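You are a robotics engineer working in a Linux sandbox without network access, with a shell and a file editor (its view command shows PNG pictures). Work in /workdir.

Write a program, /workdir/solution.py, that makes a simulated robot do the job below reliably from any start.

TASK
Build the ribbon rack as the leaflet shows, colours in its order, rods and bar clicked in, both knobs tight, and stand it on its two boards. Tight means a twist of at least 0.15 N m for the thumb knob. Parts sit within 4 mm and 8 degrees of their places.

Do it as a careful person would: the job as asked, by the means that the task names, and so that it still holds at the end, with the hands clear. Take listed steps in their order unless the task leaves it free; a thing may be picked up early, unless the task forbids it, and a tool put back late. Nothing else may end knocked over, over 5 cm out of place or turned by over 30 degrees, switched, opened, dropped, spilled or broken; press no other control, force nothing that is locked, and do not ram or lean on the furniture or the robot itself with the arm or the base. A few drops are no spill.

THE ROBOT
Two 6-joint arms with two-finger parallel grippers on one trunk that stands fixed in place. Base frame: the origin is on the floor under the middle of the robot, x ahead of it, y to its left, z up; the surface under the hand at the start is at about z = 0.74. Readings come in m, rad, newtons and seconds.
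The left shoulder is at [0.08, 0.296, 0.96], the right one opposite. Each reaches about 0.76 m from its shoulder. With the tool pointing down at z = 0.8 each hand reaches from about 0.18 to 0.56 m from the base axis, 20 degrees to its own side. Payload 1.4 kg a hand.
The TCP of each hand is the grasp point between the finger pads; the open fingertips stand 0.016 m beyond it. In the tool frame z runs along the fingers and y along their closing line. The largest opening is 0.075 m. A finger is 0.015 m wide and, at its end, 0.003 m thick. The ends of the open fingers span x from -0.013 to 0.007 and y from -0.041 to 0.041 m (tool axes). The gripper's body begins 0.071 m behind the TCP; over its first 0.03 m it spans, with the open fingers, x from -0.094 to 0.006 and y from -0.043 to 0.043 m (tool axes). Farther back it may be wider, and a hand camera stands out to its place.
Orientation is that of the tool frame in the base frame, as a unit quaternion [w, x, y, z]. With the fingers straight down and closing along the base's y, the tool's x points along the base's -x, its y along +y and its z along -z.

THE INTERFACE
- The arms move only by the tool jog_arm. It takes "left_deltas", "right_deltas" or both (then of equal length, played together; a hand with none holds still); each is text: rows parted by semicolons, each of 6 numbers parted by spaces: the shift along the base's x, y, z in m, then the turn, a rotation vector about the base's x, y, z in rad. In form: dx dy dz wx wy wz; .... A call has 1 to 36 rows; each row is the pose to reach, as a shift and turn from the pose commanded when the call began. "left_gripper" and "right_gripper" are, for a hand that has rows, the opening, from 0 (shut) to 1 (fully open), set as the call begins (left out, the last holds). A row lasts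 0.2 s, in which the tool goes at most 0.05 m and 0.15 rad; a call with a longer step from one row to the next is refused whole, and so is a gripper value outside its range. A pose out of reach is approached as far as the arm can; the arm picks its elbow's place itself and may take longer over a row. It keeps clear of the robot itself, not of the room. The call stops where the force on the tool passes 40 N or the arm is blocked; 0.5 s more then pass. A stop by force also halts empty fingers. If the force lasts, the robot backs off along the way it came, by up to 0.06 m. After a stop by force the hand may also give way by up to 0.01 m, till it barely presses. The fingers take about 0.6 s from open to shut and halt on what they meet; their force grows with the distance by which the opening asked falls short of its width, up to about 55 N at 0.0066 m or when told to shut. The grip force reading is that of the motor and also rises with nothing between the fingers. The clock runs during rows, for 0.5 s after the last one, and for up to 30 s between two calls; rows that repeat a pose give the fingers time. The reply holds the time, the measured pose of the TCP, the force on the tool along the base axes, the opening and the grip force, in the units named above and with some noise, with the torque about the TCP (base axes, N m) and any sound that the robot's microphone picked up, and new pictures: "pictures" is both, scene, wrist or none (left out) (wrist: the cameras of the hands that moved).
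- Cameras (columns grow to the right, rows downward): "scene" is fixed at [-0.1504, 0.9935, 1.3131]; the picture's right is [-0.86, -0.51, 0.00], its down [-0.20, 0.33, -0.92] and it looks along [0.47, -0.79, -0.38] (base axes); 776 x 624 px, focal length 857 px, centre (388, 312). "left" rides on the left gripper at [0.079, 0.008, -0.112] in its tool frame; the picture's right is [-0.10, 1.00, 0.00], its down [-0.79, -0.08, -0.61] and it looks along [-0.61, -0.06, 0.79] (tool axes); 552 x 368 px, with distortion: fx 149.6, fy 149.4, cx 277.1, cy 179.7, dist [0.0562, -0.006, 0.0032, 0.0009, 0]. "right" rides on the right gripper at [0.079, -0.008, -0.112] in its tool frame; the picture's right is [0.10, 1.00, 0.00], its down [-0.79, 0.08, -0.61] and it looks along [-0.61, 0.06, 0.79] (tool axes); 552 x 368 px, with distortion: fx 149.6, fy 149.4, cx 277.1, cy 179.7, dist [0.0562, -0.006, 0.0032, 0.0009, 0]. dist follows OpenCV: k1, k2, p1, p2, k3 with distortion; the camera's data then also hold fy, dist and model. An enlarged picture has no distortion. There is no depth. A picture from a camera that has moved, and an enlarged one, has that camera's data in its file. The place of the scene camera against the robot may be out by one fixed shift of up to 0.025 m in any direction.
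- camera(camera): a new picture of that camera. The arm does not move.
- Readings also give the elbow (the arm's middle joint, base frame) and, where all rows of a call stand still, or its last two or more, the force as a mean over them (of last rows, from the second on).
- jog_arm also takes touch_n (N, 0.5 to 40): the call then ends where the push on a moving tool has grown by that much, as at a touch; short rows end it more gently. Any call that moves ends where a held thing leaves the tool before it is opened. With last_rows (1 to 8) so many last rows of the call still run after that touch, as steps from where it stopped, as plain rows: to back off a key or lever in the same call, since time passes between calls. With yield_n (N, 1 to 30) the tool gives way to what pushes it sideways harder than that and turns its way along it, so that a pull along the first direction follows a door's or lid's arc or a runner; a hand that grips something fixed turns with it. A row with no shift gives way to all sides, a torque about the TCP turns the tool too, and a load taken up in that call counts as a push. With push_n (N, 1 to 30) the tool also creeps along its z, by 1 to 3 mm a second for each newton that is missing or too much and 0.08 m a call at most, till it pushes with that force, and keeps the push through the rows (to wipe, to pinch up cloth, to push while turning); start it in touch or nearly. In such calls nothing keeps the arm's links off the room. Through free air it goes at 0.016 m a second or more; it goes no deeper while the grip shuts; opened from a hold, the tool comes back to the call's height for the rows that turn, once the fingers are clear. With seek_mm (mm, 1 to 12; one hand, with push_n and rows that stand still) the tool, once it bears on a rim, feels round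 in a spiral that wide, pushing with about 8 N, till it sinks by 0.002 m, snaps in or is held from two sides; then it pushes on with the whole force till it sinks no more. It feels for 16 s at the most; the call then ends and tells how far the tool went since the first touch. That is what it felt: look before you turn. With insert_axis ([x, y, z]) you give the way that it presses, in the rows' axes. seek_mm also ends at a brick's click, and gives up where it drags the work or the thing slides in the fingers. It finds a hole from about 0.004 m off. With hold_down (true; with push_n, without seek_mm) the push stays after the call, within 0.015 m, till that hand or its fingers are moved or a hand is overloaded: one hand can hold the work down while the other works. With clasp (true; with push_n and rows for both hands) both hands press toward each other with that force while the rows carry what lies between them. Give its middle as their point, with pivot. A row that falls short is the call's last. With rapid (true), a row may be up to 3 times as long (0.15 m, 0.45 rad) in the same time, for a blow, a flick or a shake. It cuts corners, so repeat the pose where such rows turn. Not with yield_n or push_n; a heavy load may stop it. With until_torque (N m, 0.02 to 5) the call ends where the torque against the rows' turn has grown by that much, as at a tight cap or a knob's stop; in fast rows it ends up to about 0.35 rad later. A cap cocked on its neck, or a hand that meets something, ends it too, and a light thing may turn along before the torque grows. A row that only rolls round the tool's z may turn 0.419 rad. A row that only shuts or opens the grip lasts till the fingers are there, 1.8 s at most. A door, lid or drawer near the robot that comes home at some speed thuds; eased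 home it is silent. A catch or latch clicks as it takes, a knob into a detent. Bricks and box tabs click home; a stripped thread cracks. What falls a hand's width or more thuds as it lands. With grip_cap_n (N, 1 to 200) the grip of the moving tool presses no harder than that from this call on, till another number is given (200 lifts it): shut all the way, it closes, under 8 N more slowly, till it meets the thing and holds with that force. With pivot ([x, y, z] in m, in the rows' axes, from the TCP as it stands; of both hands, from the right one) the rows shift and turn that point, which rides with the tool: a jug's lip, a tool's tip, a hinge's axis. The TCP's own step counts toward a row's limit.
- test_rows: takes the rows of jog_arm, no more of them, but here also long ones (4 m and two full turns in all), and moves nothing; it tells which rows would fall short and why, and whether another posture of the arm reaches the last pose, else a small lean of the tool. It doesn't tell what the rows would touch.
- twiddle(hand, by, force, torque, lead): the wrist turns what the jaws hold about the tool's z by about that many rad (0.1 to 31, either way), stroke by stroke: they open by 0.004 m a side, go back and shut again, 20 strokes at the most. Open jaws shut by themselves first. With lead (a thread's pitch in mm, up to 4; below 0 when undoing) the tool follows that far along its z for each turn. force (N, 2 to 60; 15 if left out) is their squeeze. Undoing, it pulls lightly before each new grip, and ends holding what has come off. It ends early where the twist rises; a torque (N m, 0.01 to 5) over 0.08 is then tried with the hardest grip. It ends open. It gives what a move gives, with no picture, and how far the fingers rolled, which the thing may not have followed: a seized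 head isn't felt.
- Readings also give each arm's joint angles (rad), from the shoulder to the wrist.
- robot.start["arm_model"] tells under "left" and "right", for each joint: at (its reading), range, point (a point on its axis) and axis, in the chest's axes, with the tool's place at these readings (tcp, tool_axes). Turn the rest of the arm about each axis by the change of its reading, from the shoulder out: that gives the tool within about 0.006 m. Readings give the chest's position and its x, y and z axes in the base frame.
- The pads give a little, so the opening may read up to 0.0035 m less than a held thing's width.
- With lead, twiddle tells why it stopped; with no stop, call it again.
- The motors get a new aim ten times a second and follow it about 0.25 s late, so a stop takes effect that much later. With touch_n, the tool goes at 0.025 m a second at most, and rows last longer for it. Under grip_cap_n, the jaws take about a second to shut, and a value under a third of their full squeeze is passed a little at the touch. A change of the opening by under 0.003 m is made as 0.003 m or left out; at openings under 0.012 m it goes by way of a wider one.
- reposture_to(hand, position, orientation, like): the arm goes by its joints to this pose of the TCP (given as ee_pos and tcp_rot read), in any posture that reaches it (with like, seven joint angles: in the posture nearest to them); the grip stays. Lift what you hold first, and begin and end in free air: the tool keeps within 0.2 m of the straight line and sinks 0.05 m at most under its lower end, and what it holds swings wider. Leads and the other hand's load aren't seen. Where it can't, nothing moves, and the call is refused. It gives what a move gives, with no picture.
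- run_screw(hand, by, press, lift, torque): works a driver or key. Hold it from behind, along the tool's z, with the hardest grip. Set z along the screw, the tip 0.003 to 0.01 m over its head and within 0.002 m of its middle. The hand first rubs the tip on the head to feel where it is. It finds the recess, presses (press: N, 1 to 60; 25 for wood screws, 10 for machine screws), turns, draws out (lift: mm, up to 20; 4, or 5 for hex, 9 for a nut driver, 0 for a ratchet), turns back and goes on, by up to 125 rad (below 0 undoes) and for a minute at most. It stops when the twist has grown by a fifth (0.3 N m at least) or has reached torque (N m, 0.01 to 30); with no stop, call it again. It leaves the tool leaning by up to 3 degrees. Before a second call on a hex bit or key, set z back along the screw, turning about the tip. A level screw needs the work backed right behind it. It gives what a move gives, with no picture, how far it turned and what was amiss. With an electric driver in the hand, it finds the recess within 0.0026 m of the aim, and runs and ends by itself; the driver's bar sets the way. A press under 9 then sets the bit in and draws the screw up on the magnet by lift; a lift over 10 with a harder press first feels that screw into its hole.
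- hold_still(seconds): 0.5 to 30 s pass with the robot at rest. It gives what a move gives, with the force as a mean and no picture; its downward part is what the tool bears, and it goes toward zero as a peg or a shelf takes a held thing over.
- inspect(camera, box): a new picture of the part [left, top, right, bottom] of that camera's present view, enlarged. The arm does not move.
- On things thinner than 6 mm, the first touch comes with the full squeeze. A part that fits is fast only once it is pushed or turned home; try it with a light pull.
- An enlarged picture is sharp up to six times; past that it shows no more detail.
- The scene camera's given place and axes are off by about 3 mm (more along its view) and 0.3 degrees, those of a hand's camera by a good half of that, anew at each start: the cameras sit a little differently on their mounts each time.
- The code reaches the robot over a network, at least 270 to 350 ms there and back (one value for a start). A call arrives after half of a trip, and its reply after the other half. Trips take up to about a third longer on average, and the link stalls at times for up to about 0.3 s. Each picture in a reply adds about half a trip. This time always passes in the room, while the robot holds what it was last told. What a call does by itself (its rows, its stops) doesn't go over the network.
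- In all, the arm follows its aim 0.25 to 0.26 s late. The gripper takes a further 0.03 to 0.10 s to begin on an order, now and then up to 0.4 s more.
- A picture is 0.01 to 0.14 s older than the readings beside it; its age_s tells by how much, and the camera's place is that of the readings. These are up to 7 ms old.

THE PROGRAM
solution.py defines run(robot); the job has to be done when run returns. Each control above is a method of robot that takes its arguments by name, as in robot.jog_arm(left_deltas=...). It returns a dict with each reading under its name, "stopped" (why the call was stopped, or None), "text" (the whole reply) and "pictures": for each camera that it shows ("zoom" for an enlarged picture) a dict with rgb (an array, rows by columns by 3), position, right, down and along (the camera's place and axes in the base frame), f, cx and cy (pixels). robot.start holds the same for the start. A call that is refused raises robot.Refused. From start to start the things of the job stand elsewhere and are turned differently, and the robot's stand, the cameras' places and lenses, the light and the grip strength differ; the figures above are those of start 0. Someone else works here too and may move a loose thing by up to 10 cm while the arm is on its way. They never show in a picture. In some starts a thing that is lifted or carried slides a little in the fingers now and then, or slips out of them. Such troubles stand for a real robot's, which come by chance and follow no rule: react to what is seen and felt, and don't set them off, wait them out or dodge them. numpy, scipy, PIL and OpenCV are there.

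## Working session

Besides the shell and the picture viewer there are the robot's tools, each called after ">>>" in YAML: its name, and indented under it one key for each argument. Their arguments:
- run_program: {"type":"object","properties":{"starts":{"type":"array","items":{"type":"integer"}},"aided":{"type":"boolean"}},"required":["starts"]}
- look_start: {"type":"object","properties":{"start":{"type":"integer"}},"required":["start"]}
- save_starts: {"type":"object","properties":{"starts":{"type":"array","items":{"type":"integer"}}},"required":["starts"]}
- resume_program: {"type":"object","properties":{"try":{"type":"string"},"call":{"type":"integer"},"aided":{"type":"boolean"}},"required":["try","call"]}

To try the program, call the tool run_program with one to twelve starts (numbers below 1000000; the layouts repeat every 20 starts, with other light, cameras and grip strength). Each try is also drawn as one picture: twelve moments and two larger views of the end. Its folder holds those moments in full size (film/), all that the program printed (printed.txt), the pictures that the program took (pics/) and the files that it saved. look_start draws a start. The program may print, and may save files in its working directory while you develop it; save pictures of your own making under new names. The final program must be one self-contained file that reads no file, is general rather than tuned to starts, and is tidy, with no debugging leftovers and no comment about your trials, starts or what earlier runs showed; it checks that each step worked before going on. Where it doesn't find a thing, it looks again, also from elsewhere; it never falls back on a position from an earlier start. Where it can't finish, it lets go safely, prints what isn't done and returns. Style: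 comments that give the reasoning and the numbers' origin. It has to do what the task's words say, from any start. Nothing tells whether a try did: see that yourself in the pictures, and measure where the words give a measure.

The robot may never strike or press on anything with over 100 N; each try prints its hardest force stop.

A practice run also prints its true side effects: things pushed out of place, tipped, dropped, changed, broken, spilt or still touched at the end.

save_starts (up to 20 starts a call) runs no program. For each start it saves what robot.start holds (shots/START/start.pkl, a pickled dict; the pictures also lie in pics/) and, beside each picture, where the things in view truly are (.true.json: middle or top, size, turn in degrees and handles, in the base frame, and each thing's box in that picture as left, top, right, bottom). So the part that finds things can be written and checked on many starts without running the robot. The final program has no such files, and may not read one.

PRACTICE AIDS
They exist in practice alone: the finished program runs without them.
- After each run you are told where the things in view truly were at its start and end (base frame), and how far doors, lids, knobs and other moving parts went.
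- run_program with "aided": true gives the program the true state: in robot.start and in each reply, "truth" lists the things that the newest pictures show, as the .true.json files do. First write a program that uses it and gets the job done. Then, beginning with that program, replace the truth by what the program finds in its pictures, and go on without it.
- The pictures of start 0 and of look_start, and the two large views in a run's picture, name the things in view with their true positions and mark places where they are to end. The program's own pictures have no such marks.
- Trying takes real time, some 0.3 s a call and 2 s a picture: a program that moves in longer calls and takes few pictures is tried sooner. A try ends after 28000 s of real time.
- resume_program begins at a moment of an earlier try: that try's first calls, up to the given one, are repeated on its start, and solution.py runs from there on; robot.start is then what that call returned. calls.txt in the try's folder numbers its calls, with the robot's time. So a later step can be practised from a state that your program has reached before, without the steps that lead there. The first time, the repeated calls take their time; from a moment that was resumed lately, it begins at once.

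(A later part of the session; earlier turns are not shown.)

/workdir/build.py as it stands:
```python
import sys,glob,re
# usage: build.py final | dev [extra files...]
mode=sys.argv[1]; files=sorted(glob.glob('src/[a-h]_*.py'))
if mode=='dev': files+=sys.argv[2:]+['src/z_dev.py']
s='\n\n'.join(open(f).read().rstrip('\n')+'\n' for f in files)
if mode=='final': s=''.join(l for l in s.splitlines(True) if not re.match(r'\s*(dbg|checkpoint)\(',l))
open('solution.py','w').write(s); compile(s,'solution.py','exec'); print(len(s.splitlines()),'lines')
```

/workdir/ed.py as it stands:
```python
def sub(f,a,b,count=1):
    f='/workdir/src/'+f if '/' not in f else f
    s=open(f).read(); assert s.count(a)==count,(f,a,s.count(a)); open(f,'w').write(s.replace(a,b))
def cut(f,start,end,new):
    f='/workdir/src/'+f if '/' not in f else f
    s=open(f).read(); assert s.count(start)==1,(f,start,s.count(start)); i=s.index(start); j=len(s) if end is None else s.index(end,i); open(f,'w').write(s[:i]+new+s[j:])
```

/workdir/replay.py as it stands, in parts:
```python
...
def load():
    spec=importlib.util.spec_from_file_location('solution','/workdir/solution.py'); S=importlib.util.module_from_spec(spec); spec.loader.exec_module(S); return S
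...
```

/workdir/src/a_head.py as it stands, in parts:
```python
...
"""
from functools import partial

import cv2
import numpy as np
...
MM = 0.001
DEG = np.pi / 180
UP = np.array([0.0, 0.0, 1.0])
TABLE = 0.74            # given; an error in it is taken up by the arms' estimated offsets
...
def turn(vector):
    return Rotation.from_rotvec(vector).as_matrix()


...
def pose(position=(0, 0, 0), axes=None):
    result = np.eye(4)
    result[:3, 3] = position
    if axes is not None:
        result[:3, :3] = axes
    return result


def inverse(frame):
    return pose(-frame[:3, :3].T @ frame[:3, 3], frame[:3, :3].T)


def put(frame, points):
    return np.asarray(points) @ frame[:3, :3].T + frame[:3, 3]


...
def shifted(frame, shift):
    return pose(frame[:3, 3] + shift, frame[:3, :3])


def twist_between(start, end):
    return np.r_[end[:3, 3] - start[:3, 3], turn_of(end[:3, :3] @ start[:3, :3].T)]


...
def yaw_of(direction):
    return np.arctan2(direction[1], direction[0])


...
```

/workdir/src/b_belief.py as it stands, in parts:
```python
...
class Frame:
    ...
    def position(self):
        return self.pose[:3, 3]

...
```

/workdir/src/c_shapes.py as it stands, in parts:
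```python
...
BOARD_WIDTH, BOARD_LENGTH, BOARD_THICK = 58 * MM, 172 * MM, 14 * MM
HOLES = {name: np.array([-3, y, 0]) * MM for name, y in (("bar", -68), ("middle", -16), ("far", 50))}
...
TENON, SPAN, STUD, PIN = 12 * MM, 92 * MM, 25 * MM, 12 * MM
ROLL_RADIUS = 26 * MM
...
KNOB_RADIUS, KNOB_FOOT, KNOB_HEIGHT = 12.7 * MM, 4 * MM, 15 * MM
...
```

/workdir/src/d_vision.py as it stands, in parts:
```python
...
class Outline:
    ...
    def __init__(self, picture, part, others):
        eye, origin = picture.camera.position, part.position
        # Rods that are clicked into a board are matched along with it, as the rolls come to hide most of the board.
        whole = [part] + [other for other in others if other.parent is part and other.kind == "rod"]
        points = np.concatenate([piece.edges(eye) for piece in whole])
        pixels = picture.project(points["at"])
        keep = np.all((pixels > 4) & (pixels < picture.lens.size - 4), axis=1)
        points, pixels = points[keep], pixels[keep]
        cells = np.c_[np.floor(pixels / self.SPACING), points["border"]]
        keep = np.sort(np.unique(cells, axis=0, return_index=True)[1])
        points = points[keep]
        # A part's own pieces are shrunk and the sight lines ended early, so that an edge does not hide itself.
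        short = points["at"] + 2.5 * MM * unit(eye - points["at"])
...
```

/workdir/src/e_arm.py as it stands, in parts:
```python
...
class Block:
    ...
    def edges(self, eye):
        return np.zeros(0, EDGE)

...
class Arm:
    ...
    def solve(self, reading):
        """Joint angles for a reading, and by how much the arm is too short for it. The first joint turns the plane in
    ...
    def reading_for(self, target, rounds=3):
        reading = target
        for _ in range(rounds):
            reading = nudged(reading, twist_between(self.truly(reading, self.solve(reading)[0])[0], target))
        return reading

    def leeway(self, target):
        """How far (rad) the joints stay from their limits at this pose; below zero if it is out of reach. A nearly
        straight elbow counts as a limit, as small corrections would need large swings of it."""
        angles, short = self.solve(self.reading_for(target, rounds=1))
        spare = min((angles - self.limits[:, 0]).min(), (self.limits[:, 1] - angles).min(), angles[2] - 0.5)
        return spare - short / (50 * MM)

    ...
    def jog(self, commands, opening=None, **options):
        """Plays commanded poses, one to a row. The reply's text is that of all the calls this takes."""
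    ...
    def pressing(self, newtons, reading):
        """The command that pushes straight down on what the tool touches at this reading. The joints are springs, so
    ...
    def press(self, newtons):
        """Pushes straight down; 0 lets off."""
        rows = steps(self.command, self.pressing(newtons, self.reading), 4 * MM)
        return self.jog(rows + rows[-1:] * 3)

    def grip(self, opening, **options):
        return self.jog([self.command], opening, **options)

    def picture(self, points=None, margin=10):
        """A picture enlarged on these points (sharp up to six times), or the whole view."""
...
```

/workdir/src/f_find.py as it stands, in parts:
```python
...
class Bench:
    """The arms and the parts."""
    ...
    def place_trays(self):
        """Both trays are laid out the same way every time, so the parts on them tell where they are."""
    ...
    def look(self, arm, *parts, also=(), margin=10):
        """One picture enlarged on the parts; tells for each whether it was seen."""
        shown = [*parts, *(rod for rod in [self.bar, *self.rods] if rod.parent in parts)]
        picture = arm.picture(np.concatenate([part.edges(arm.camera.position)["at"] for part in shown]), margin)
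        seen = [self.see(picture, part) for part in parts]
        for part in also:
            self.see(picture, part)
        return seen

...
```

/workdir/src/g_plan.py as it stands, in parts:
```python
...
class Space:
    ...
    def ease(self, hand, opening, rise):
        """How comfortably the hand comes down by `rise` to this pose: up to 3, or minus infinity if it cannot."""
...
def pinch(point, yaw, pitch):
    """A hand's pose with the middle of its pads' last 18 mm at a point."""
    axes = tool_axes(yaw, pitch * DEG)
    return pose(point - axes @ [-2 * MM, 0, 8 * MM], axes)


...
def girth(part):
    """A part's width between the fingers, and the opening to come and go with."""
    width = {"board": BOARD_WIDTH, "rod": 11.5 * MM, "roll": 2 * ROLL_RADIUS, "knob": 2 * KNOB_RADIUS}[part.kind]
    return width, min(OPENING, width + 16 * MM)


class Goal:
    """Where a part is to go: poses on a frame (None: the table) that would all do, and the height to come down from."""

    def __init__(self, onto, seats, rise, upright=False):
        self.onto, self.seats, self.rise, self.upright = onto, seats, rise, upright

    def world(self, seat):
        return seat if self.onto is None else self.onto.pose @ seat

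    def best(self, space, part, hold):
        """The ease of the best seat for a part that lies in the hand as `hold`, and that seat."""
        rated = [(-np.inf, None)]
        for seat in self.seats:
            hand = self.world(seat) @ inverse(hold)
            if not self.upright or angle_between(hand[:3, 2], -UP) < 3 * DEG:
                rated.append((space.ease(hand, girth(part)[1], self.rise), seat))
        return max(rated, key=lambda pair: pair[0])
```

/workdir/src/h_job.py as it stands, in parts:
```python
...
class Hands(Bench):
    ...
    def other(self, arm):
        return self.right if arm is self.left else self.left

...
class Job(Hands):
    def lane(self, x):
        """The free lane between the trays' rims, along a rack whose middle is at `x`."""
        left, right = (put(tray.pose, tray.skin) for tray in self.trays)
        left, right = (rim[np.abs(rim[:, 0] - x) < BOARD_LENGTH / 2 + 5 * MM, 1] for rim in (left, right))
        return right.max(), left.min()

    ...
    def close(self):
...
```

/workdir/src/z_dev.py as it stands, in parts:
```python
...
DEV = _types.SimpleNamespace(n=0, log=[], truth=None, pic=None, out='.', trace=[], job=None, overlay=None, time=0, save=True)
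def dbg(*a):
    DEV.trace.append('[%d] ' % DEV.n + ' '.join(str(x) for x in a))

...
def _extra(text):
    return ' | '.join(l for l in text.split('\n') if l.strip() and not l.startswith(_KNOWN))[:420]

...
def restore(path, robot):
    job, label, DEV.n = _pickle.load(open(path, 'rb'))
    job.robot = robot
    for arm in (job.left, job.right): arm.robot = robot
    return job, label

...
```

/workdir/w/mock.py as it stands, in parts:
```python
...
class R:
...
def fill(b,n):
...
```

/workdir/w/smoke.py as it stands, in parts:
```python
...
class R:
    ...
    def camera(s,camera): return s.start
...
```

```bash
cd /workdir && cat w/su.py | head -70; echo ------; cat w/mock.py; echo -----; cat w/lay.py | head -30; echo ----; cat w/pl.py; cat replay.py
```

```text
from mock import *
import time
b=Bench(R(0))
rng=np.random.default_rng(0)
for arm in (b.left,b.right):
    e=[]
    for i in range(300):
        q=np.array([0,.4,1.6,.6,1.57,0])+rng.uniform(-1,1,6)*[1,.5,.8,.8,1.2,1.8]
        e.append(np.abs(arm.solve(arm.kinematics(q)[0])[0]-q).max())
    print(np.percentile(e,[50,90,100]))
arm=b.left
t=time.time(); print(arm.leeway(pose([.35,.1,.8],tool_axes(0,.2))), time.time()-t)
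def hold(phi,flip,x=-18*MM,y=-60*MM,tilt=0):
    z=np.array([np.cos(phi),np.sin(phi),0]); yy=UP*flip
    A=np.c_[np.cross(yy,z),yy,z]
    return pose(np.array([x,y,113*MM])-8*MM*z,A)
for sx,sy,yaw in ((.31,0,-90),(.31,-.05,-90),(.36,0,-90),(.4,-.05,-90),(.45,-.05,-90),(.45,-.05,-60),(.4,-.05,-60),(.4,-.05,-120)):
  for y in (-60,75):
    B=pose([sx,sy,TABLE],turn(yaw*DEG*UP)); out=[]
    for flip in (1,-1):
      for phi in (-30,-15,0,15,30,45):
        H=hold(phi*DEG,flip,y=y*MM); l=[]; wx=[]
        for a in (0,10,30,60,90):
            T=B@pose([29*MM,0,0],turn([0,a*DEG,0]))@pose([-29*MM,0,0])@H
            l.append(arm.leeway(T))
        out.append('%5.2f'%(min(l)))
      out.append('|')
    print(sx,sy,yaw,y,*out)
------
# offline kinematic stand-in: true poses from the saved layouts, perfect looks
import sys,pickle,numpy as np
sys.path.insert(0,'/workdir'); sys.path.insert(0,'/workdir/w')
import replay, lay
S=replay.load(); globals().update({k:v for k,v in vars(S).items() if not k.startswith('__')})
class R:
    class Refused(Exception): pass
    def __init__(s,n): s.start=pickle.load(open(f'/workdir/shots/{n}/start.pkl','rb'))
def fill(b,n):
    L=lay.layout(n)
    def P(t,z): return pose([*t['centre'][:2],z],turn(t['yaw']*DEG*UP))
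    b.base.local=P(L['rack end board'][0],TABLE); b.lid.local=P(L['closing board'][0],TRAY); b.bar.local=P(L['guide bar'][0],.758)
    for r,t in zip(b.rods,sorted(L['reel rod'],key=lambda t:-t['centre'][1])): r.local=P(t,.758)
    for r,t in zip(b.knobs,L['thumb knob']): r.local=P(t,t['foot_top_z'][0])
    Rr=sorted(L['ribbon roll'],key=lambda t:t['centre'][0])
    for i,pair in enumerate((('blue','yellow'),('red','purple'),('green','pink'),('black','orange'))):
        for c,t in zip(pair,sorted(Rr[2*i:2*i+2],key=lambda t:t['centre'][1])):
            b.rolls[c].local=P(t,TRAY)
            if abs(t['size'][2]-ROLL_HEIGHTS[c])>1e-4: print('layout',n,'colour order differs',c)
    for p in b.parts: p.found=True
    return L
def stand_in(n,verbose=False):
    S.DEV.save=False; S.DEV.trace.clear()
    b=Job(R(n)); fill(b,n)
    def jog(arm,commands,opening=None,**o):
        arm.command=arm.reading=commands[-1]; arm.angles=arm.solve(arm.reading)[0]
        worst=min(arm.leeway(c) for c in commands)
        if worst<0 and not o.get('free'): S.dbg('LEEWAY %.2f'%worst)
        if opening is not None: arm.width=opening if opening>0 else girth(b.last)[0]-MM
        for f,s in zip(arm.fingers,(1,-1)): f.local=pose([0,s*arm.width/2,0])
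        arm.correct(0); return {'stopped':None,'text':'snap'}
    Arm.jog=jog; Arm.press=lambda arm,*a,**k:{'stopped':None,'text':'snap'}
    def look(arm,*p,**k): b.last=p[0]; return [True]*len(p)
    b.look=look
    for arm in b.arms: arm.move(pose([0.30, 0.22 * arm.sign, 0.99], tool_axes(0, 12 * DEG)))
    b.survey=b.place_trays
    return b
-----
import pickle,json,glob,numpy as np
def layout(n):
    T={}
    for f in glob.glob(f'/workdir/shots/{n}/pics/*.true.json'):
        for t in json.load(open(f))['things']:
            if 'centre' in t: T[(t['name'],tuple(np.round(t['centre'],3)))]=t
    out={}
    for (nm,_),t in T.items(): out.setdefault(nm,[]).append(t)
    return out
if __name__=='__main__':
  np.set_printoptions(precision=2,suppress=True,linewidth=200)
  for n in range(20):
    L=layout(n)
    if n==0: print({k:(len(v),v[0]['size']) for k,v in L.items()})
    g=lambda nm:[np.array(t['centre']) for t in L.get(nm,[])]
    R=np.array(g('ribbon roll'))
    print(n,'base',g('rack end board')[0][:2],L['rack end board'][0]['yaw'],'rolls x %.2f-%.2f y %.2f-%.2f'%(R[:,0].min(),R[:,0].max(),R[:,1].min(),R[:,1].max()),'lid',*[a[:2] for a in g('closing board')],'bar',*[a[:2] for a in g('guide bar')],'knobs',*g('thumb knob'))
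----
from mock import *
import time
for n in map(int,sys.argv[2:]):
    b=stand_in(n); t=time.time(); out=[]
    for name,step in b.steps():
        k=len(S.DEV.trace)
        try: step()
        except (Mishap,Trouble) as e: out.append('FAIL %s: %s'%(name,e)); break
        tr=S.DEV.trace[k:]; ch=[l for l in tr if 'choose' in l]
        if sys.argv[1]=='v': print(name,*tr[:6],sep='\n   ')
        if ch: out.append(ch[-1].split('yaw')[0].split('[')[1].split()[-1][0]+ch[-1].split()[-1]+('*%d'%len(ch) if len(ch)>1 else '')+('!' if any('LEEWAY' in l for l in tr) else ''))
    print(n,'%.0fs'%(time.time()-t),(b.base.position[:2]*1e3).round(),*out,flush=True)
import sys,pickle,os,glob,importlib.util
def load():
    spec=importlib.util.spec_from_file_location('solution','/workdir/solution.py'); S=importlib.util.module_from_spec(spec); spec.loader.exec_module(S); return S
class End(BaseException): pass
class Fake:
    class Refused(Exception): pass
    def __init__(s,S,log,stop=None): s.S=S; s.log=log; s.i=0; s.start=S._unpack(log[0][2]); s.stop=stop or len(log)-1
    def __getattr__(s,name):
        def call(**kw):
            s.i+=1
            if s.i>s.stop: raise End('end of log')
            if s.log[s.i][0]!=name: raise End('diverged at %d: %s vs %s'%(s.i,name,s.log[s.i][0]))
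            r=s.log[s.i][2]
            if isinstance(r,str): raise s.Refused(r)
            return s.S._unpack(r)
        return call
def replay(run,stop=None,S=None,save=True):
    S=S or load(); S.DEV.offline=True; S.DEV.out='/workdir/w/rp'; S.DEV.save=save; os.makedirs(S.DEV.out,exist_ok=True)
    if save:
        for f in glob.glob(S.DEV.out+'/*'): os.remove(f)
    try: S.run(Fake(S,pickle.load(open(run+'/log.pkl','rb')),stop))
    except End as e: print(e)
    return S
if __name__=='__main__': replay(sys.argv[1],int(sys.argv[2]) if len(sys.argv)>2 else None)
```

```bash
cd /workdir && python build.py dev && cd w && cat > su2.py <<'E'
from mock import *
b=Bench(R(0)); arm=b.left
print(arm.limits.T, arm.points, arm.tool)
def hold(phi,flip,x=-21*MM,y=17*MM):
    z=np.array([np.cos(phi),np.sin(phi),0]); yy=UP*flip
    A=np.c_[np.cross(yy,z),yy,z]
    return pose(np.array([x,y,113*MM])-8*MM*z,A)
for sx,sy,yaw in ((.32,-.01,-90),(.32,.05,-90),(.36,.05,-90),(.32,0.03,-105),(.32,0.03,-75)):
  for flip in (1,-1):
    for phi in (-30,-15,0,15,30):
        B=pose([sx,sy,TABLE],turn(yaw*DEG*UP))
        H=hold(phi*DEG,flip); l=[]
        for a in (0,5,10,15,20,25,30,45,60,75,90):
            T=B@pose([29*MM,0,0],turn([0,a*DEG,0]))@pose([-29*MM,0,0])@H
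            T=shifted(T,[0,(0.06-sy)*(a/90),0])
            l.append(arm.leeway(T))
        if l[-2]>-.3 and l[6]>-.2: print(sx,sy,yaw,flip,phi,np.array(l), arm.solve(B@pose([29*MM,0,0],turn([0,15*DEG,0]))@pose([-29*MM,0,0])@H)[0])
E
python su2.py
```

```text
1649 lines
[[-2.58 -1.54  0.03 -1.54  0.03 -2.06]
 [ 3.02  2.06  3.05  1.54  3.11  2.06]] [[0.06 0.3  0.92]
 [0.08 0.3  0.96]
 [0.14 0.29 1.22]
 [0.39 0.24 1.23]
 [0.43 0.23 1.16]
 [0.39 0.24 1.12]] [[-1.   -0.    0.    0.35]
 [-0.    1.    0.    0.24]
 [-0.    0.   -1.    0.99]
 [ 0.    0.    0.    1.  ]]
0.32 -0.01 -90 1 0 [-0.51 -0.19  0.13  0.08  0.   -0.05 -0.09 -0.14 -0.14 -0.11 -0.06] [ 0.58  0.54  2.62 -1.13  0.63 -1.95]
0.32 -0.01 -90 1 15 [-0.66 -0.44 -0.2   0.05  0.19  0.14  0.1   0.02 -0.01 -0.01  0.01] [ 0.73  0.61  2.73 -1.47  1.02 -1.8 ]
0.32 -0.01 -90 1 30 [-0.72 -0.54 -0.34 -0.13  0.08  0.23  0.2   0.12  0.07  0.06  0.06] [ 0.91  0.69  2.74 -1.63  1.45 -1.73]
0.32 -0.01 -90 -1 -15 [-0.    0.1   0.17  0.25  0.33  0.42  0.5   0.74  0.66  0.37 -0.44] [ 0.43  0.73  1.93 -0.08  0.3   0.65]
0.32 -0.01 -90 -1 0 [-0.17  0.19  0.39  0.45  0.52  0.6   0.68  0.92  1.04  0.74  0.4 ] [ 0.44  0.64  2.27 -0.78  0.51  1.07]
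0.32 -0.01 -90 -1 15 [-0.35 -0.11  0.13  0.37  0.57  0.62  0.67  0.88  1.13  1.03  0.71] [ 0.49  0.61  2.49 -1.17  0.79  1.24]
0.32 -0.01 -90 -1 30 [-0.53 -0.34 -0.13  0.08  0.29  0.44  0.49  0.69  0.93  1.1   0.98] [ 0.59  0.62  2.65 -1.44  1.14  1.33]
0.32 0.05 -90 1 15 [-0.83 -0.56 -0.28  0.    0.11  0.06  0.03 -0.03 -0.04 -0.02  0.01] [ 0.52  0.59  2.86 -1.53  0.82 -1.88]
0.32 0.05 -90 1 30 [-0.97 -0.77 -0.55 -0.3  -0.06  0.17  0.16  0.08  0.05  0.05  0.06] [ 0.73  0.73  2.91 -1.83  1.28 -1.77]
0.32 0.05 -90 -1 -15 [-2.66  0.06  0.13  0.22  0.3   0.39  0.48  0.73  0.67  0.4  -0.44] [0.29 0.74 1.86 0.47 0.25 0.14]
0.32 0.05 -90 -1 0 [-0.23  0.18  0.26  0.34  0.43  0.52  0.62  0.89  1.05  0.76  0.4 ] [ 0.28  0.57  2.32 -0.55  0.38  0.83]
0.32 0.05 -90 -1 15 [-0.42 -0.12  0.17  0.42  0.5   0.55  0.6   0.8   1.06  1.05  0.71] [ 0.31  0.55  2.58 -1.12  0.62  1.13]
0.32 0.05 -90 -1 30 [-0.64 -0.42 -0.19  0.04  0.26  0.35  0.4   0.6   0.86  1.11  0.98] [ 0.39  0.59  2.76 -1.5   0.95  1.27]
0.36 0.05 -90 1 15 [-0.61 -0.34 -0.07  0.13  0.06  0.01 -0.03 -0.1  -0.12 -0.1  -0.07] [ 0.44  0.58  2.72 -1.35  0.75 -1.92]
0.36 0.05 -90 1 30 [-0.74 -0.55 -0.34 -0.13  0.09  0.15  0.1   0.02 -0.03 -0.04 -0.04] [ 0.62  0.68  2.79 -1.66  1.17 -1.8 ]
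0.36 0.05 -90 -1 -15 [-2.47  0.07  0.14  0.22  0.3   0.39  0.47  0.72  0.51  0.05 -1.01] [0.26 0.87 1.6  0.71 0.25 0.03]
0.36 0.05 -90 -1 0 [-0.08  0.16  0.24  0.32  0.41  0.5   0.59  0.86  0.94  0.64  0.01] [ 0.25  0.65  2.13 -0.38  0.36  0.78]
0.36 0.05 -90 -1 15 [-0.26  0.04  0.32  0.55  0.63  0.71  0.77  0.96  1.22  0.98  0.6 ] [ 0.27  0.6   2.41 -0.98  0.59  1.11]
0.36 0.05 -90 -1 30 [-0.45 -0.24 -0.02  0.18  0.38  0.5   0.55  0.74  0.99  1.18  0.92] [ 0.33  0.61  2.61 -1.35  0.89  1.25]
0.32 0.03 -105 1 30 [-0.74 -0.54 -0.32 -0.1   0.1   0.03 -0.02 -0.12 -0.16 -0.18 -0.17] [ 0.62  0.67  2.82 -1.63  0.91 -1.88]
0.32 0.03 -105 -1 -15 [-2.38 -0.45 -0.09  0.18  0.33  0.4   0.48  0.56  0.47  0.3  -0.28] [ 0.38  1.04  1.3   1.33  0.29 -0.47]
0.32 0.03 -105 -1 0 [-2.62  0.05  0.15  0.24  0.33  0.43  0.52  0.8   0.91  0.72  0.47] [0.35 0.69 1.94 0.17 0.28 0.34]
0.32 0.03 -105 -1 15 [-0.19  0.24  0.31  0.39  0.48  0.57  0.67  0.93  1.1   1.07  0.83] [ 0.35  0.59  2.34 -0.73  0.44  0.91]
0.32 0.03 -105 -1 30 [-0.38 -0.14  0.09  0.3   0.48  0.51  0.54  0.67  0.84  1.06  1.16] [ 0.39  0.59  2.57 -1.24  0.7   1.16]
0.32 0.03 -75 1 -15 [-0.62 -0.19  0.12  0.02 -0.04 -0.08 -0.1  -0.11 -0.07 -0.02  0.03] [ 0.42  0.48  2.68 -1.02  0.48 -2.02]
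0.32 0.03 -75 1 0 [-0.82 -0.54 -0.24  0.08  0.2   0.16  0.13  0.09  0.09  0.1   0.14] [ 0.57  0.55  2.82 -1.46  0.86 -1.8 ]
0.32 0.03 -75 1 15 [-0.94 -0.71 -0.44 -0.15  0.12  0.26  0.26  0.21  0.2   0.2   0.22] [ 0.77  0.64  2.87 -1.68  1.31 -1.71]
0.32 0.03 -75 1 30 [-0.89 -0.69 -0.46 -0.21  0.03  0.26  0.34  0.3   0.28  0.27  0.28] [ 0.98  0.7   2.83 -1.72  1.77 -1.66]
0.32 0.03 -75 -1 -30 [-2.67  0.04  0.12  0.19  0.27  0.34  0.42  0.63  0.48  0.02 -1.07] [0.32 0.76 1.87 0.32 0.23 0.33]
0.32 0.03 -75 -1 -15 [-0.24  0.22  0.28  0.35  0.42  0.5   0.58  0.8   0.87  0.51 -0.42] [ 0.32  0.61  2.3  -0.64  0.4   0.97]
0.32 0.03 -75 -1 0 [-0.44 -0.13  0.16  0.43  0.55  0.61  0.68  0.95  1.07  0.79  0.34] [ 0.35  0.57  2.55 -1.11  0.66  1.22]
0.32 0.03 -75 -1 15 [-0.65 -0.41 -0.15  0.11  0.36  0.42  0.49  0.75  0.97  0.96  0.6 ] [ 0.44  0.57  2.72 -1.42  0.99  1.33]
0.32 0.03 -75 -1 30 [-0.84 -0.63 -0.39 -0.13  0.13  0.29  0.36  0.62  0.89  0.89  0.79] [ 0.59  0.62  2.84 -1.65  1.4   1.4 ]
```

```bash
cd /workdir && cat > w/x_knob3.py <<'E'
def tru(names=('knob', 'end board')):
    dbg('   TRUE', *['%s %s %s' % (t['name'][:5], t['centre'], t['yaw']) for t in DEV.truth or [] if any(n in t['name'] for n in names) and abs(t['centre'][1]) < .1])
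def run(robot):
    self, label = restore('/workdir/runs/021_start4/ck454_stopped.pkl', robot)
    arm = self.right; knob = min(self.knobs, key=lambda k: abs(k.position[1])); rod = self.posts['far']
    eye = self.left
    def peek():
        eye.picture(knob.edges(eye.camera.position)['at'], 25); tru()
    def round_stud(hand, angle):
        stud = pose(put(rod.pose, SPAN * UP))
        return stud @ pose(axes=turn(angle * UP)) @ inverse(stud) @ hand
    arm.grip(0, grip_cap_n=200)
    arm.press(28)
    hand = arm.pose
    for k in range(1, 40):
        row = arm.pressing(28, arm.reading_for(round_stud(hand, -0.05 * k)))
        r = arm.jog([row] * 5)
        dbg('step', k, 'turned %.3f' % -twist_between(hand, arm.pose)[5], 'torque', arm.torque, 'force', arm.force, _extra(r['text']))
        if k % 3 == 0: peek()
        if abs(arm.torque[2]) > 0.7 or r['stopped'] or arm.leeway(round_stud(hand, -0.05 * k - .05)) < .05: break
    peek()
    top = k
    for j in range(1, 8):
        row = arm.pressing(28, arm.reading_for(round_stud(hand, -0.05 * top + 0.02 * j)))
        r = arm.jog([row] * 5)
        dbg('back', j, 'turned %.3f' % -twist_between(hand, arm.pose)[5], 'torque', arm.torque, 'force', arm.force, _extra(r['text']))
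        if arm.torque[2] < -0.1: break
    peek(); arm.press(0); arm.grip(45 * MM); peek()
E
python build.py dev w/x_knob3.py
```

```text
1679 lines
```

>>> resume_program:
  try: "021_start4"
  call: 454
  aided: true

```text
start 4: the program ran to its end; ended at 1230 s after 66 calls; force stops 0; side effects: none; picture: runs/022_start4/film.png
truly, at the start (base frame, m): rack end board middle [0.466, 0.024, 0.747], turned -104.0 degrees; closing board middle [0.364, -0.123, 0.751], turned -96.0 degrees; ribbon roll middle [0.346, 0.18, 0.753], turned -87.0 degrees; ribbon roll middle [0.505, 0.273, 0.755], turned -87.0 degrees; ribbon roll middle [0.26, 0.259, 0.756], turned -87.0 degrees; ribbon roll middle [0.428, 0.184, 0.757], turned -87.0 degrees; ribbon roll middle [0.342, 0.264, 0.757], turned -87.0 degrees; ribbon roll middle [0.264, 0.175, 0.756], turned -87.0 degrees; ribbon roll middle [0.423, 0.268, 0.755], turned -87.0 degrees; ribbon roll middle [0.51, 0.189, 0.753], turned -87.0 degrees; reel rod middle [0.506, -0.175, 0.81], turned -96.0 degrees; thumb knob middle [0.358, -0.264, 0.747], turned 175.0 degrees; reel rod middle [0.5, -0.229, 0.81], turned -96.0 degrees; thumb knob middle [0.551, -0.317, 0.747], turned -179.0 degrees; guide bar middle [0.511, -0.12, 0.804], turned -96.0 degrees; reel tray middle [0.385, 0.224, 0.745], turned -87.0 degrees
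truly, at the end (base frame, m): rack end board middle [0.324, 0.017, 0.747], turned -123.0 degrees; closing board middle [0.325, 0.017, 0.853], turned -123.0 degrees; ribbon roll middle [0.312, 0.029, 0.763], turned -140.0 degrees; ribbon roll middle [0.312, 0.028, 0.783], turned -160.0 degrees; ribbon roll middle [0.313, 0.028, 0.806], turned -65.0 degrees; ribbon roll middle [0.313, 0.028, 0.831], turned -145.0 degrees; ribbon roll middle [0.367, -0.008, 0.767], turned -149.0 degrees; ribbon roll middle [0.367, -0.008, 0.792], turned -140.0 degrees; ribbon roll middle [0.367, -0.008, 0.815], turned -167.0 degrees; ribbon roll middle [0.367, -0.008, 0.835], turned -159.0 degrees; reel rod middle [0.312, 0.028, 0.807], turned -34.0 degrees; thumb knob middle [0.367, -0.008, 0.867], turned 109.0 degrees; thumb knob middle [0.551, -0.317, 0.747], turned -179.0 degrees; guide bar middle [0.269, 0.057, 0.8], turned -4.0 degrees; reel tray middle [0.385, 0.224, 0.745], turned -87.0 degrees; rod tray middle [0.394, -0.164, 0.749], turned -96.0 degrees
calls 520 pics 17 cpu 1
```

```bash
cd /workdir && grep -E "step|TRUE|back" runs/022_start4/trace.txt | cut -c1-150
```

```text
[457] step 1 turned 0.026 torque [0.03 0.03 0.06] force [ 0.7  0.  28.1] 
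[458] step 2 turned 0.073 torque [0.06 0.08 0.09] force [ 1.  -1.2 28.6] 
[459] step 3 turned 0.115 torque [0.02 0.1  0.15] force [ 0.6 -0.7 28.1] 
[460]    TRUE rack  [0.311, -0.018, 0.747] -87.0 thumb [0.361, -0.012, 0.867] -155.0
[461] step 4 turned 0.167 torque [0.07 0.02 0.15] force [-0.3 -1.7 27.7] 
[462] step 5 turned 0.210 torque [0.04 0.05 0.13] force [-0.2 -0.2 28.3] 
[463] step 6 turned 0.257 torque [-0.07  0.04  0.2 ] force [ 0.3  1.3 28.5] 
[464]    TRUE rack  [0.311, -0.018, 0.747] -87.0 thumb [0.361, -0.012, 0.867] -162.0
[465] step 7 turned 0.307 torque [-0.01  0.02  0.2 ] force [-0.4  0.2 27.9] 
[466] step 8 turned 0.357 torque [-0.03 -0.01  0.26] force [ 0.1 -0.2 28.7] 
[467] step 9 turned 0.404 torque [ 0.08 -0.04  0.25] force [ 1.2 -0.1 27.4] 
[468]    TRUE rack  [0.311, -0.018, 0.747] -87.0 thumb [0.361, -0.012, 0.867] -170.0
[469] step 10 turned 0.456 torque [ 0.05 -0.06  0.21] force [-0.3 -1.  28.3] 
[470] step 11 turned 0.504 torque [0.04 0.02 0.23] force [ 0.6  0.  28. ] 
[471] step 12 turned 0.555 torque [ 0.17 -0.01  0.27] force [ 0.  -0.9 28.8] 
[472]    TRUE rack  [0.311, -0.018, 0.747] -88.0 thumb [0.361, -0.012, 0.867] -177.0
[473] step 13 turned 0.600 torque [ 0.11 -0.09  0.29] force [-0.2 -1.2 26.6] 
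[474] step 14 turned 0.644 torque [0.   0.   0.29] force [ 0.8 -0.4 28. ] 
[475] step 15 turned 0.709 torque [ 0.13 -0.14  0.19] force [-0.7 -0.9 28.1] 
[476]    TRUE rack  [0.31, -0.015, 0.747] -90.0 thumb [0.36, -0.012, 0.867] 175.0
[477] step 16 turned 0.755 torque [ 0.04 -0.05  0.34] force [-0.2 -1.6 27.7] 
[478] step 17 turned 0.807 torque [ 0.   -0.07  0.16] force [-0.7 -1.4 28.6] 
[479] step 18 turned 0.852 torque [-0.1  -0.13  0.21] force [ 0.9 -0.5 28.3] 
[480]    TRUE rack  [0.311, -0.009, 0.747] -96.0 thumb [0.361, -0.011, 0.867] 167.0
[481] step 19 turned 0.906 torque [ 0.06 -0.2   0.19] force [-0.8 -1.  27.7] 
[482] step 20 turned 0.957 torque [-0.17 -0.04  0.23] force [-0.3  0.1 29. ] 
[483] step 21 turned 1.009 torque [-0.08 -0.17  0.2 ] force [-0.8  0.  29.1] 
[484]    TRUE rack  [0.311, -0.004, 0.747] -101.0 thumb [0.361, -0.01, 0.867] 158.0
[485] step 22 turned 1.053 torque [-0.21 -0.05  0.26] force [-0.8 -0.5 27.2] 
[486] step 23 turned 1.109 torque [ 0.02 -0.23  0.16] force [-1.2 -0.9 27.5] 
[487] step 24 turned 1.153 torque [-0.22 -0.08  0.22] force [ 0.8 -0.3 28.9] 
[488]    TRUE rack  [0.312, 0.001, 0.747] -106.0 thumb [0.361, -0.01, 0.867] 150.0
[489] step 25 turned 1.199 torque [-0.22 -0.14  0.28] force [-0.9  0.1 28.4] 
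[490] step 26 turned 1.247 torque [ 0.   -0.23  0.28] force [-0.5 -0.2 28.1] 
[491] step 27 turned 1.301 torque [-0.27 -0.07  0.29] force [ 0.5  0.3 28.1] 
[492]    TRUE rack  [0.313, 0.003, 0.747] -107.0 thumb [0.361, -0.009, 0.867] 142.0
[493] step 28 turned 1.350 torque [-0.22 -0.12  0.27] force [ 0.3  0.7 27.1] 
[494] step 29 turned 1.398 torque [-0.2  -0.13  0.29] force [-0.3 -0.1 28. ] 
[495] step 30 turned 1.455 torque [-0.42  0.06  0.32] force [ 0.3  0.8 29.8] 
[496]    TRUE rack  [0.315, 0.008, 0.747] -112.0 thumb [0.363, -0.008, 0.867] 134.0
[497] step 31 turned 1.499 torque [-0.34  0.02  0.33] force [-1.1  1.3 28.9] 
[498] step 32 turned 1.548 torque [-0.34  0.02  0.36] force [ 0.1  0.6 29. ] 
[499] step 33 turned 1.603 torque [-0.44  0.06  0.33] force [ 0.7  0.3 28. ] 
[500]    TRUE rack  [0.319, 0.012, 0.747] -117.0 thumb [0.365, -0.008, 0.867] 125.0
[501] step 34 turned 1.657 torque [-0.4   0.04  0.31] force [ 1.2  0.6 26.4] 
[502] step 35 turned 1.707 torque [-0.31 -0.05  0.28] force [ 0.3  0.7 27.3] 
[503] step 36 turned 1.755 torque [-0.52  0.15  0.34] force [ 1.8  0.5 27.5] 
[504]    TRUE rack  [0.323, 0.016, 0.747] -121.0 thumb [0.367, -0.007, 0.867] 117.0
[505] step 37 turned 1.808 torque [-0.43  0.16  0.37] force [ 0.7  1.5 28. ] 
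[506] step 38 turned 1.851 torque [-0.4   0.09  0.35] force [ 0.8  1.4 28.3] 
[507] step 39 turned 1.904 torque [-0.5   0.21  0.42] force [ 1.6  1.9 27.1] 
[508]    TRUE rack  [0.324, 0.018, 0.747] -123.0 thumb [0.368, -0.007, 0.867] 108.0
[509]    TRUE rack  [0.324, 0.018, 0.747] -123.0 thumb [0.368, -0.007, 0.867] 108.0
[510] back 1 turned 1.908 torque [-0.29  0.13  0.18] force [ 0.6 -1.3 25.2] 
[511] back 2 turned 1.906 torque [-0.34  0.22  0.12] force [ 1.3  0.5 27. ] 
[512] back 3 turned 1.896 torque [-0.25  0.16  0.05] force [ 1.2  0.2 26.6] 
[513] back 4 turned 1.889 torque [-0.3   0.23  0.02] force [ 1.3  0.3 26.8] 
[514] back 5 turned 1.871 torque [-0.3   0.15 -0.04] force [ 1.9  0.1 25.4] 
[515] back 6 turned 1.859 torque [-0.3   0.2  -0.06] force [-0.2  1.4 27.4] 
[516] back 7 turned 1.844 torque [-0.27  0.26 -0.15] force [ 0.8  1.7 27.1] 
[517]    TRUE rack  [0.324, 0.018, 0.747] -123.0 thumb [0.368, -0.007, 0.867] 109.0
[520]    TRUE rack  [0.324, 0.017, 0.747] -123.0 thumb [0.367, -0.008, 0.867] 109.0
```

```bash
cd /workdir && grep -E "stroke" runs/021_start4/trace.txt | cut -c1-110; python - <<'E'
import pickle,numpy as np
L=pickle.load(open('runs/021_start4/log.pkl','rb'))
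for i,(n,kw,r) in enumerate(L[:66]):
    if n=='jog_arm' and 'right_deltas' in kw:
        d=np.array(kw['right_deltas'].split(';')[-1].split(),float)
        if abs(d[5])>.3: print(i,round(d[5],2),r['right_torque'])
print(L[60][2]['text'])
E
```

```text
[388] stroke 0 planned 3.00 done 2.99 torque [ 0.1  -0.34  0.02] off [-0.87 -2.12 -0.28]
[398] stroke 1 planned 1.10 done 1.09 torque [-0.05 -0.16  0.03] off [ 1.8  -0.55 -0.96]
[406] stroke 2 planned 3.40 done 3.40 torque [-0.02 -0.06  0.01] off [ 0.44 -3.55 -0.91]
[414] stroke 3 planned 3.30 done 3.29 torque [-0.01 -0.16  0.01] off [ 0.65 -2.89 -1.2 ]
[422] stroke 4 planned 3.40 done 3.39 torque [-0.09  0.02  0.02] off [-0.08 -1.45 -0.8 ]
[429] stroke 5 planned 3.40 done 3.39 torque [ 0.06 -0.2  -0.02] off [-0.36 -2.85 -1.28]
[437] stroke 6 planned 3.30 done 3.29 torque [-0.06 -0.05 -0.01] off [ 0.75 -1.75 -1.01]
[445] stroke 7 planned 3.40 done 3.39 torque [ 0.08 -0.28 -0.01] off [ 0.71 -2.65 -0.84]
[453] stroke 8 planned 3.40 done 1.01 torque [-0.01  0.11 -0.01] off [3.16 0.49 0.6 ]
2 -2.97 [0.1, -0.34, 0.02]
5 1.12 [0.04, -0.01, 0.01]
12 -1.09 [-0.05, -0.16, 0.03]
15 -2.92 [-0.03, 0.01, -0.04]
20 2.86 [-0.02, -0.06, 0.01]
23 -2.91 [-0.02, -0.03, -0.02]
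28 2.95 [-0.01, -0.16, 0.01]
31 -2.92 [-0.02, 0.01, 0.02]
36 2.85 [-0.09, 0.02, 0.02]
39 -2.91 [-0.03, 0.0, -0.02]
43 2.85 [0.06, -0.2, -0.02]
46 -2.91 [-0.01, 0.03, 0.02]
51 2.95 [-0.06, -0.05, -0.01]
54 -2.92 [-0.02, 0.0, 0.0]
59 2.85 [0.08, -0.28, -0.01]
62 -2.91 [-0.03, -0.03, 0.01]
time: 1101.1
left_ee_pos: [0.3081, 0.2647, 0.9122]
left_tcp_rot: [0.148, 0.675, 0.699, -0.183]
left_wrist_force: [0.0, 0.3, 0.0]
left_mean force: [0.08, -0.31, -0.06]
left_torque: [0.0, 0.0, 0.0]
left_gripper_width: 0.0744
left_gripper_force: 0.2
left_joint angles: [-0.005, -0.007, 0.0, 2.1, 1.098, 1.096, -1.555]
left_elbow: [0.078, 0.3, 1.224]
right_ee_pos: [0.3657, -0.0227, 0.8815]
right_tcp_rot: [-0.025, 0.568, 0.822, -0.038]
right_wrist_force: [0.3, 0.3, -0.9]
right_mean force: [-0.14, 0.69, -0.04]
right_torque: [0.02, -0.22, -0.02]
right_gripper_width: 0.0242
right_gripper_force: 27.1
right_joint angles: [0.625, 0.62, 0.0, 1.407, 1.204, 1.55, 1.834]
right_elbow: [0.2009, -0.199, 1.175]
right joints allow a turn about the tool's z of: [0.175, -4.014]
chest position: [0.0001, -0.0, 0.9599]
chest axes: [[1.0, 0.0, 0.0], [0.0, 1.0, 0.0], [0.0, 0.0, 1.0]]
```

```bash
cd /workdir && cat > w/e2.py <<'E'
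import sys; sys.path.insert(0,'/workdir')
from ed import *
sub('a_head.py','from functools import partial\n','from functools import partial\nfrom itertools import groupby\n')
sub('a_head.py','''def twist_between(''','''def swivelled(frame, point, vector):
    """A frame turned about an axis through a point."""
    return pose(point, turn(vector)) @ pose(np.negative(point)) @ frame


def twist_between(''')
sub('d_vision.py','''        # Rods that are clicked into a board are matched along with it, as the rolls come to hide most of the board.
        whole = [part] + [other for other in others if other.parent is part and other.kind == "rod"]
''','''        # What is fixed to the teal board is matched along with it, as the board itself comes to be mostly hidden.
        whole = [part] + [other for other in others if other.parent is part and other.kind in ("rod", "board")]
''')
sub('f_find.py','''        shown = [*parts, *(rod for rod in [self.bar, *self.rods] if rod.parent in parts)]''',
 '''        shown = [*parts, *(fixed for fixed in [self.bar, *self.rods, self.lid] if fixed.parent in parts)]''')
sub('g_plan.py','''    width = {"board": BOARD_WIDTH, "rod": 11.5 * MM, "roll": 2 * ROLL_RADIUS, "knob": 2 * KNOB_RADIUS}[part.kind]
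''','''    width = {"board": BOARD_WIDTH, "rod": 11.5 * MM, "roll": 2 * ROLL_RADIUS, "knob": 2 * KNOB_RADIUS,
             "rack": BOARD_THICK}[part.kind]
''')
cut('g_plan.py','class Goal:',None,'''def stroke(arm, knob):
    """Poses of an upright hand on a knob, 0.1 rad apart, for the longest turn to the right that the arm can make."""
    point = knob.position + 13.5 * MM * UP
    hands = [pinch(point, yaw_of(point - arm.points[0]) - step / 10, 0) for step in range(-18, 19)]
    runs = groupby(hands, lambda hand: arm.leeway(hand) > 0.15)
    return max((list(run) for reachable, run in runs if reachable), key=len, default=[])


def tipped(point, yaw, angle):
    """The rack's pose when it is tipped about the teal board's square-cornered edge, whose middle is at `point`."""
    return pose(point, turn(yaw * UP) @ turn([0, angle, 0])) @ pose([-BOARD_WIDTH / 2, 0, 0])


# The rack is taken by the closing board's thickness, at the edge that ends on top. Midway between the rods, where its
# weight is centred, the rolls leave room for a finger to go 14 mm deep.
RACK_PINCH = np.array([5 * MM - BOARD_WIDTH / 2, (HOLES["middle"][1] + HOLES["far"][1]) / 2, SPAN + 1.5 * BOARD_THICK])


def rack_grip(slant):
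    """The hand's pose in the rack's axes. `slant` turns it about the line on which the fingers close."""
    return pose(RACK_PINCH, turn([0, np.pi / 2, 0]).T) @ pinch(np.zeros(3), np.pi / 2, slant)


class Goal:
    """Where a part is to go: poses on a frame (None: the table) that would all do, and the height to come down from."""

    def __init__(self, onto, seats, rise):
        self.onto, self.seats, self.rise = onto, seats, rise

    def world(self, seat):
        return seat if self.onto is None else self.onto.pose @ seat

    def best(self, space, part, hold):
        """The ease of the best seat for a part that lies in the hand as `hold`, and that seat."""
        rated = [(space.ease(self.world(seat) @ inverse(hold), girth(part)[1], self.rise), seat) for seat in self.seats]
        return max([(-np.inf, None)] + rated, key=lambda pair: pair[0])
''')
E
python w/e2.py && python build.py dev && cd w && cat > su3.py <<'E'
from mock import *
print(rack_grip(0), rack_grip(15), tipped([.32,-.04,TABLE],-90*DEG,90*DEG)@rack_grip(15),sep='\n')
for n in range(20):
    b=Job(R(n)); fill(b,n); b.place_trays()
    x=max(0.32, b.front + BOARD_LENGTH / 2 - 10 * MM); right,left=b.lane(x); y=np.clip(-0.01, right + 48 * MM, left - 48 * MM)
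    b.base.local=pose([x,y,TABLE],turn(-90*DEG*UP)); out=[]
    for h in ('far','middle'):
        b.knobs[0].local=b.base.local@pose(HOLES[h]+.12*UP)
        out+=[len(stroke(a,b.knobs[0])) for a in b.arms]
    yf=min(left-20*MM,0.07); L=[]
    for slant in (0,8,16):
        G=rack_grip(slant)
        L.append([b.left.leeway(tipped([x,y-.029,TABLE],-90*DEG,a*DEG)@G) for a in (6,10,14,18)]+[b.left.leeway(shifted(tipped([x,yf,TABLE],-90*DEG,90*DEG)@G,.03*UP))])
    print(n,'front %.3f x %.3f y %.3f lane %.3f %.3f'%(b.front,x,y,right,left),out,*np.array(L))
E
python su3.py
```

```text
1675 lines
[[-0.   -0.    1.   -0.03]
 [-1.    0.    0.    0.02]
 [-0.   -1.   -0.    0.11]
 [ 0.    0.    0.    1.  ]]
[[ 0.26 -0.    0.97 -0.03]
 [-0.97  0.    0.26  0.01]
 [-0.   -1.   -0.    0.11]
 [ 0.    0.    0.    1.  ]]
[[-0.97  0.    0.26  0.33]
 [ 0.    1.    0.   -0.15]
 [-0.26  0.   -0.97  0.8 ]
 [ 0.    0.    0.    1.  ]]
0 front 0.226 x 0.320 y -0.010 lane -0.098 0.147 [37, 37, 37, 37] [0.25 0.4  0.45 0.52 0.44] [0.06 0.28 0.48 0.66 0.59] [-0.08  0.11  0.3   0.47  0.74]
1 front 0.239 x 0.320 y -0.013 lane -0.196 0.035 [37, 37, 37, 37] [0.24 0.41 0.46 0.52 0.2 ] [0.06 0.28 0.48 0.66 0.42] [-0.08  0.11  0.3   0.47  0.58]
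2 front 0.263 x 0.339 y -0.010 lane -0.137 0.103 [16, 37, 37, 37] [0.32 0.38 0.44 0.5  0.38] [0.13 0.35 0.55 0.63 0.56] [-0.01  0.18  0.36  0.53  0.72]
3 front 0.227 x 0.320 y 0.005 lane -0.043 0.196 [37, 37, 37, 37] [0.27 0.36 0.42 0.48 0.44] [0.07 0.29 0.5  0.62 0.59] [-0.09  0.11  0.3   0.48  0.74]
4 front 0.212 x 0.320 y -0.010 lane -0.059 0.125 [37, 37, 37, 37] [0.24 0.4  0.45 0.52 0.44] [0.06 0.28 0.48 0.66 0.59] [-0.09  0.11  0.3   0.47  0.74]
5 front 0.169 x 0.320 y -0.018 lane -0.201 0.030 [37, 37, 37, 37] [0.24 0.42 0.47 0.53 0.12] [0.06 0.28 0.47 0.65 0.39] [-0.08  0.11  0.3   0.48  0.56]
6 front 0.165 x 0.320 y -0.010 lane -0.122 0.126 [37, 37, 37, 37] [0.25 0.4  0.45 0.52 0.44] [0.06 0.28 0.48 0.66 0.59] [-0.08  0.11  0.3   0.48  0.74]
7 front 0.164 x 0.320 y -0.010 lane -0.101 0.140 [37, 37, 37, 37] [0.25 0.4  0.45 0.51 0.44] [0.06 0.28 0.48 0.66 0.59] [-0.08  0.11  0.3   0.47  0.74]
8 front 0.221 x 0.320 y -0.007 lane -0.055 0.140 [37, 37, 37, 37] [0.25 0.39 0.45 0.51 0.44] [0.06 0.28 0.48 0.65 0.59] [-0.09  0.11  0.3   0.47  0.74]
9 front 0.171 x 0.320 y -0.010 lane -0.149 0.088 [37, 37, 37, 37] [0.25 0.4  0.45 0.52 0.43] [0.06 0.28 0.48 0.66 0.59] [-0.08  0.11  0.3   0.47  0.74]
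10 front 0.182 x 0.320 y -0.010 lane -0.135 0.067 [37, 37, 37, 37] [0.25 0.4  0.45 0.51 0.37] [0.06 0.28 0.48 0.66 0.53] [-0.08  0.11  0.3   0.48  0.68]
11 front 0.180 x 0.320 y -0.018 lane -0.215 0.030 [37, 37, 37, 37] [0.24 0.42 0.47 0.53 0.14] [0.06 0.28 0.47 0.65 0.4 ] [-0.08  0.11  0.3   0.48  0.56]
12 front 0.215 x 0.320 y -0.010 lane -0.159 0.066 [37, 37, 37, 37] [0.24 0.4  0.45 0.52 0.36] [0.06 0.28 0.48 0.66 0.53] [-0.09  0.11  0.3   0.47  0.68]
13 front 0.216 x 0.320 y -0.010 lane -0.143 0.087 [37, 37, 37, 37] [0.25 0.4  0.45 0.51 0.43] [0.06 0.28 0.48 0.66 0.59] [-0.08  0.11  0.3   0.47  0.73]
14 front 0.184 x 0.320 y -0.010 lane -0.153 0.120 [37, 37, 37, 37] [0.25 0.4  0.46 0.52 0.44] [0.06 0.28 0.48 0.66 0.59] [-0.08  0.11  0.3   0.48  0.74]
15 front 0.214 x 0.320 y -0.010 lane -0.112 0.159 [37, 37, 37, 37] [0.25 0.4  0.45 0.52 0.44] [0.06 0.28 0.48 0.66 0.59] [-0.08  0.11  0.3   0.47  0.74]
16 front 0.180 x 0.320 y -0.010 lane -0.098 0.166 [37, 37, 37, 37] [0.25 0.4  0.45 0.51 0.44] [0.06 0.28 0.48 0.66 0.6 ] [-0.08  0.11  0.3   0.48  0.74]
17 front 0.228 x 0.320 y -0.010 lane -0.165 0.121 [37, 37, 37, 37] [0.25 0.4  0.45 0.51 0.44] [0.06 0.28 0.48 0.66 0.59] [-0.08  0.11  0.3   0.48  0.74]
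18 front 0.266 x 0.342 y -0.010 lane -0.157 0.092 [14, 37, 37, 37] [0.33 0.38 0.43 0.49 0.37] [0.14 0.36 0.56 0.63 0.55] [-0.    0.19  0.37  0.54  0.71]
19 front 0.178 x 0.320 y -0.010 lane -0.122 0.119 [37, 37, 37, 37] [0.25 0.4  0.45 0.51 0.44] [0.06 0.28 0.48 0.66 0.59] [-0.08  0.11  0.3   0.48  0.74]
```

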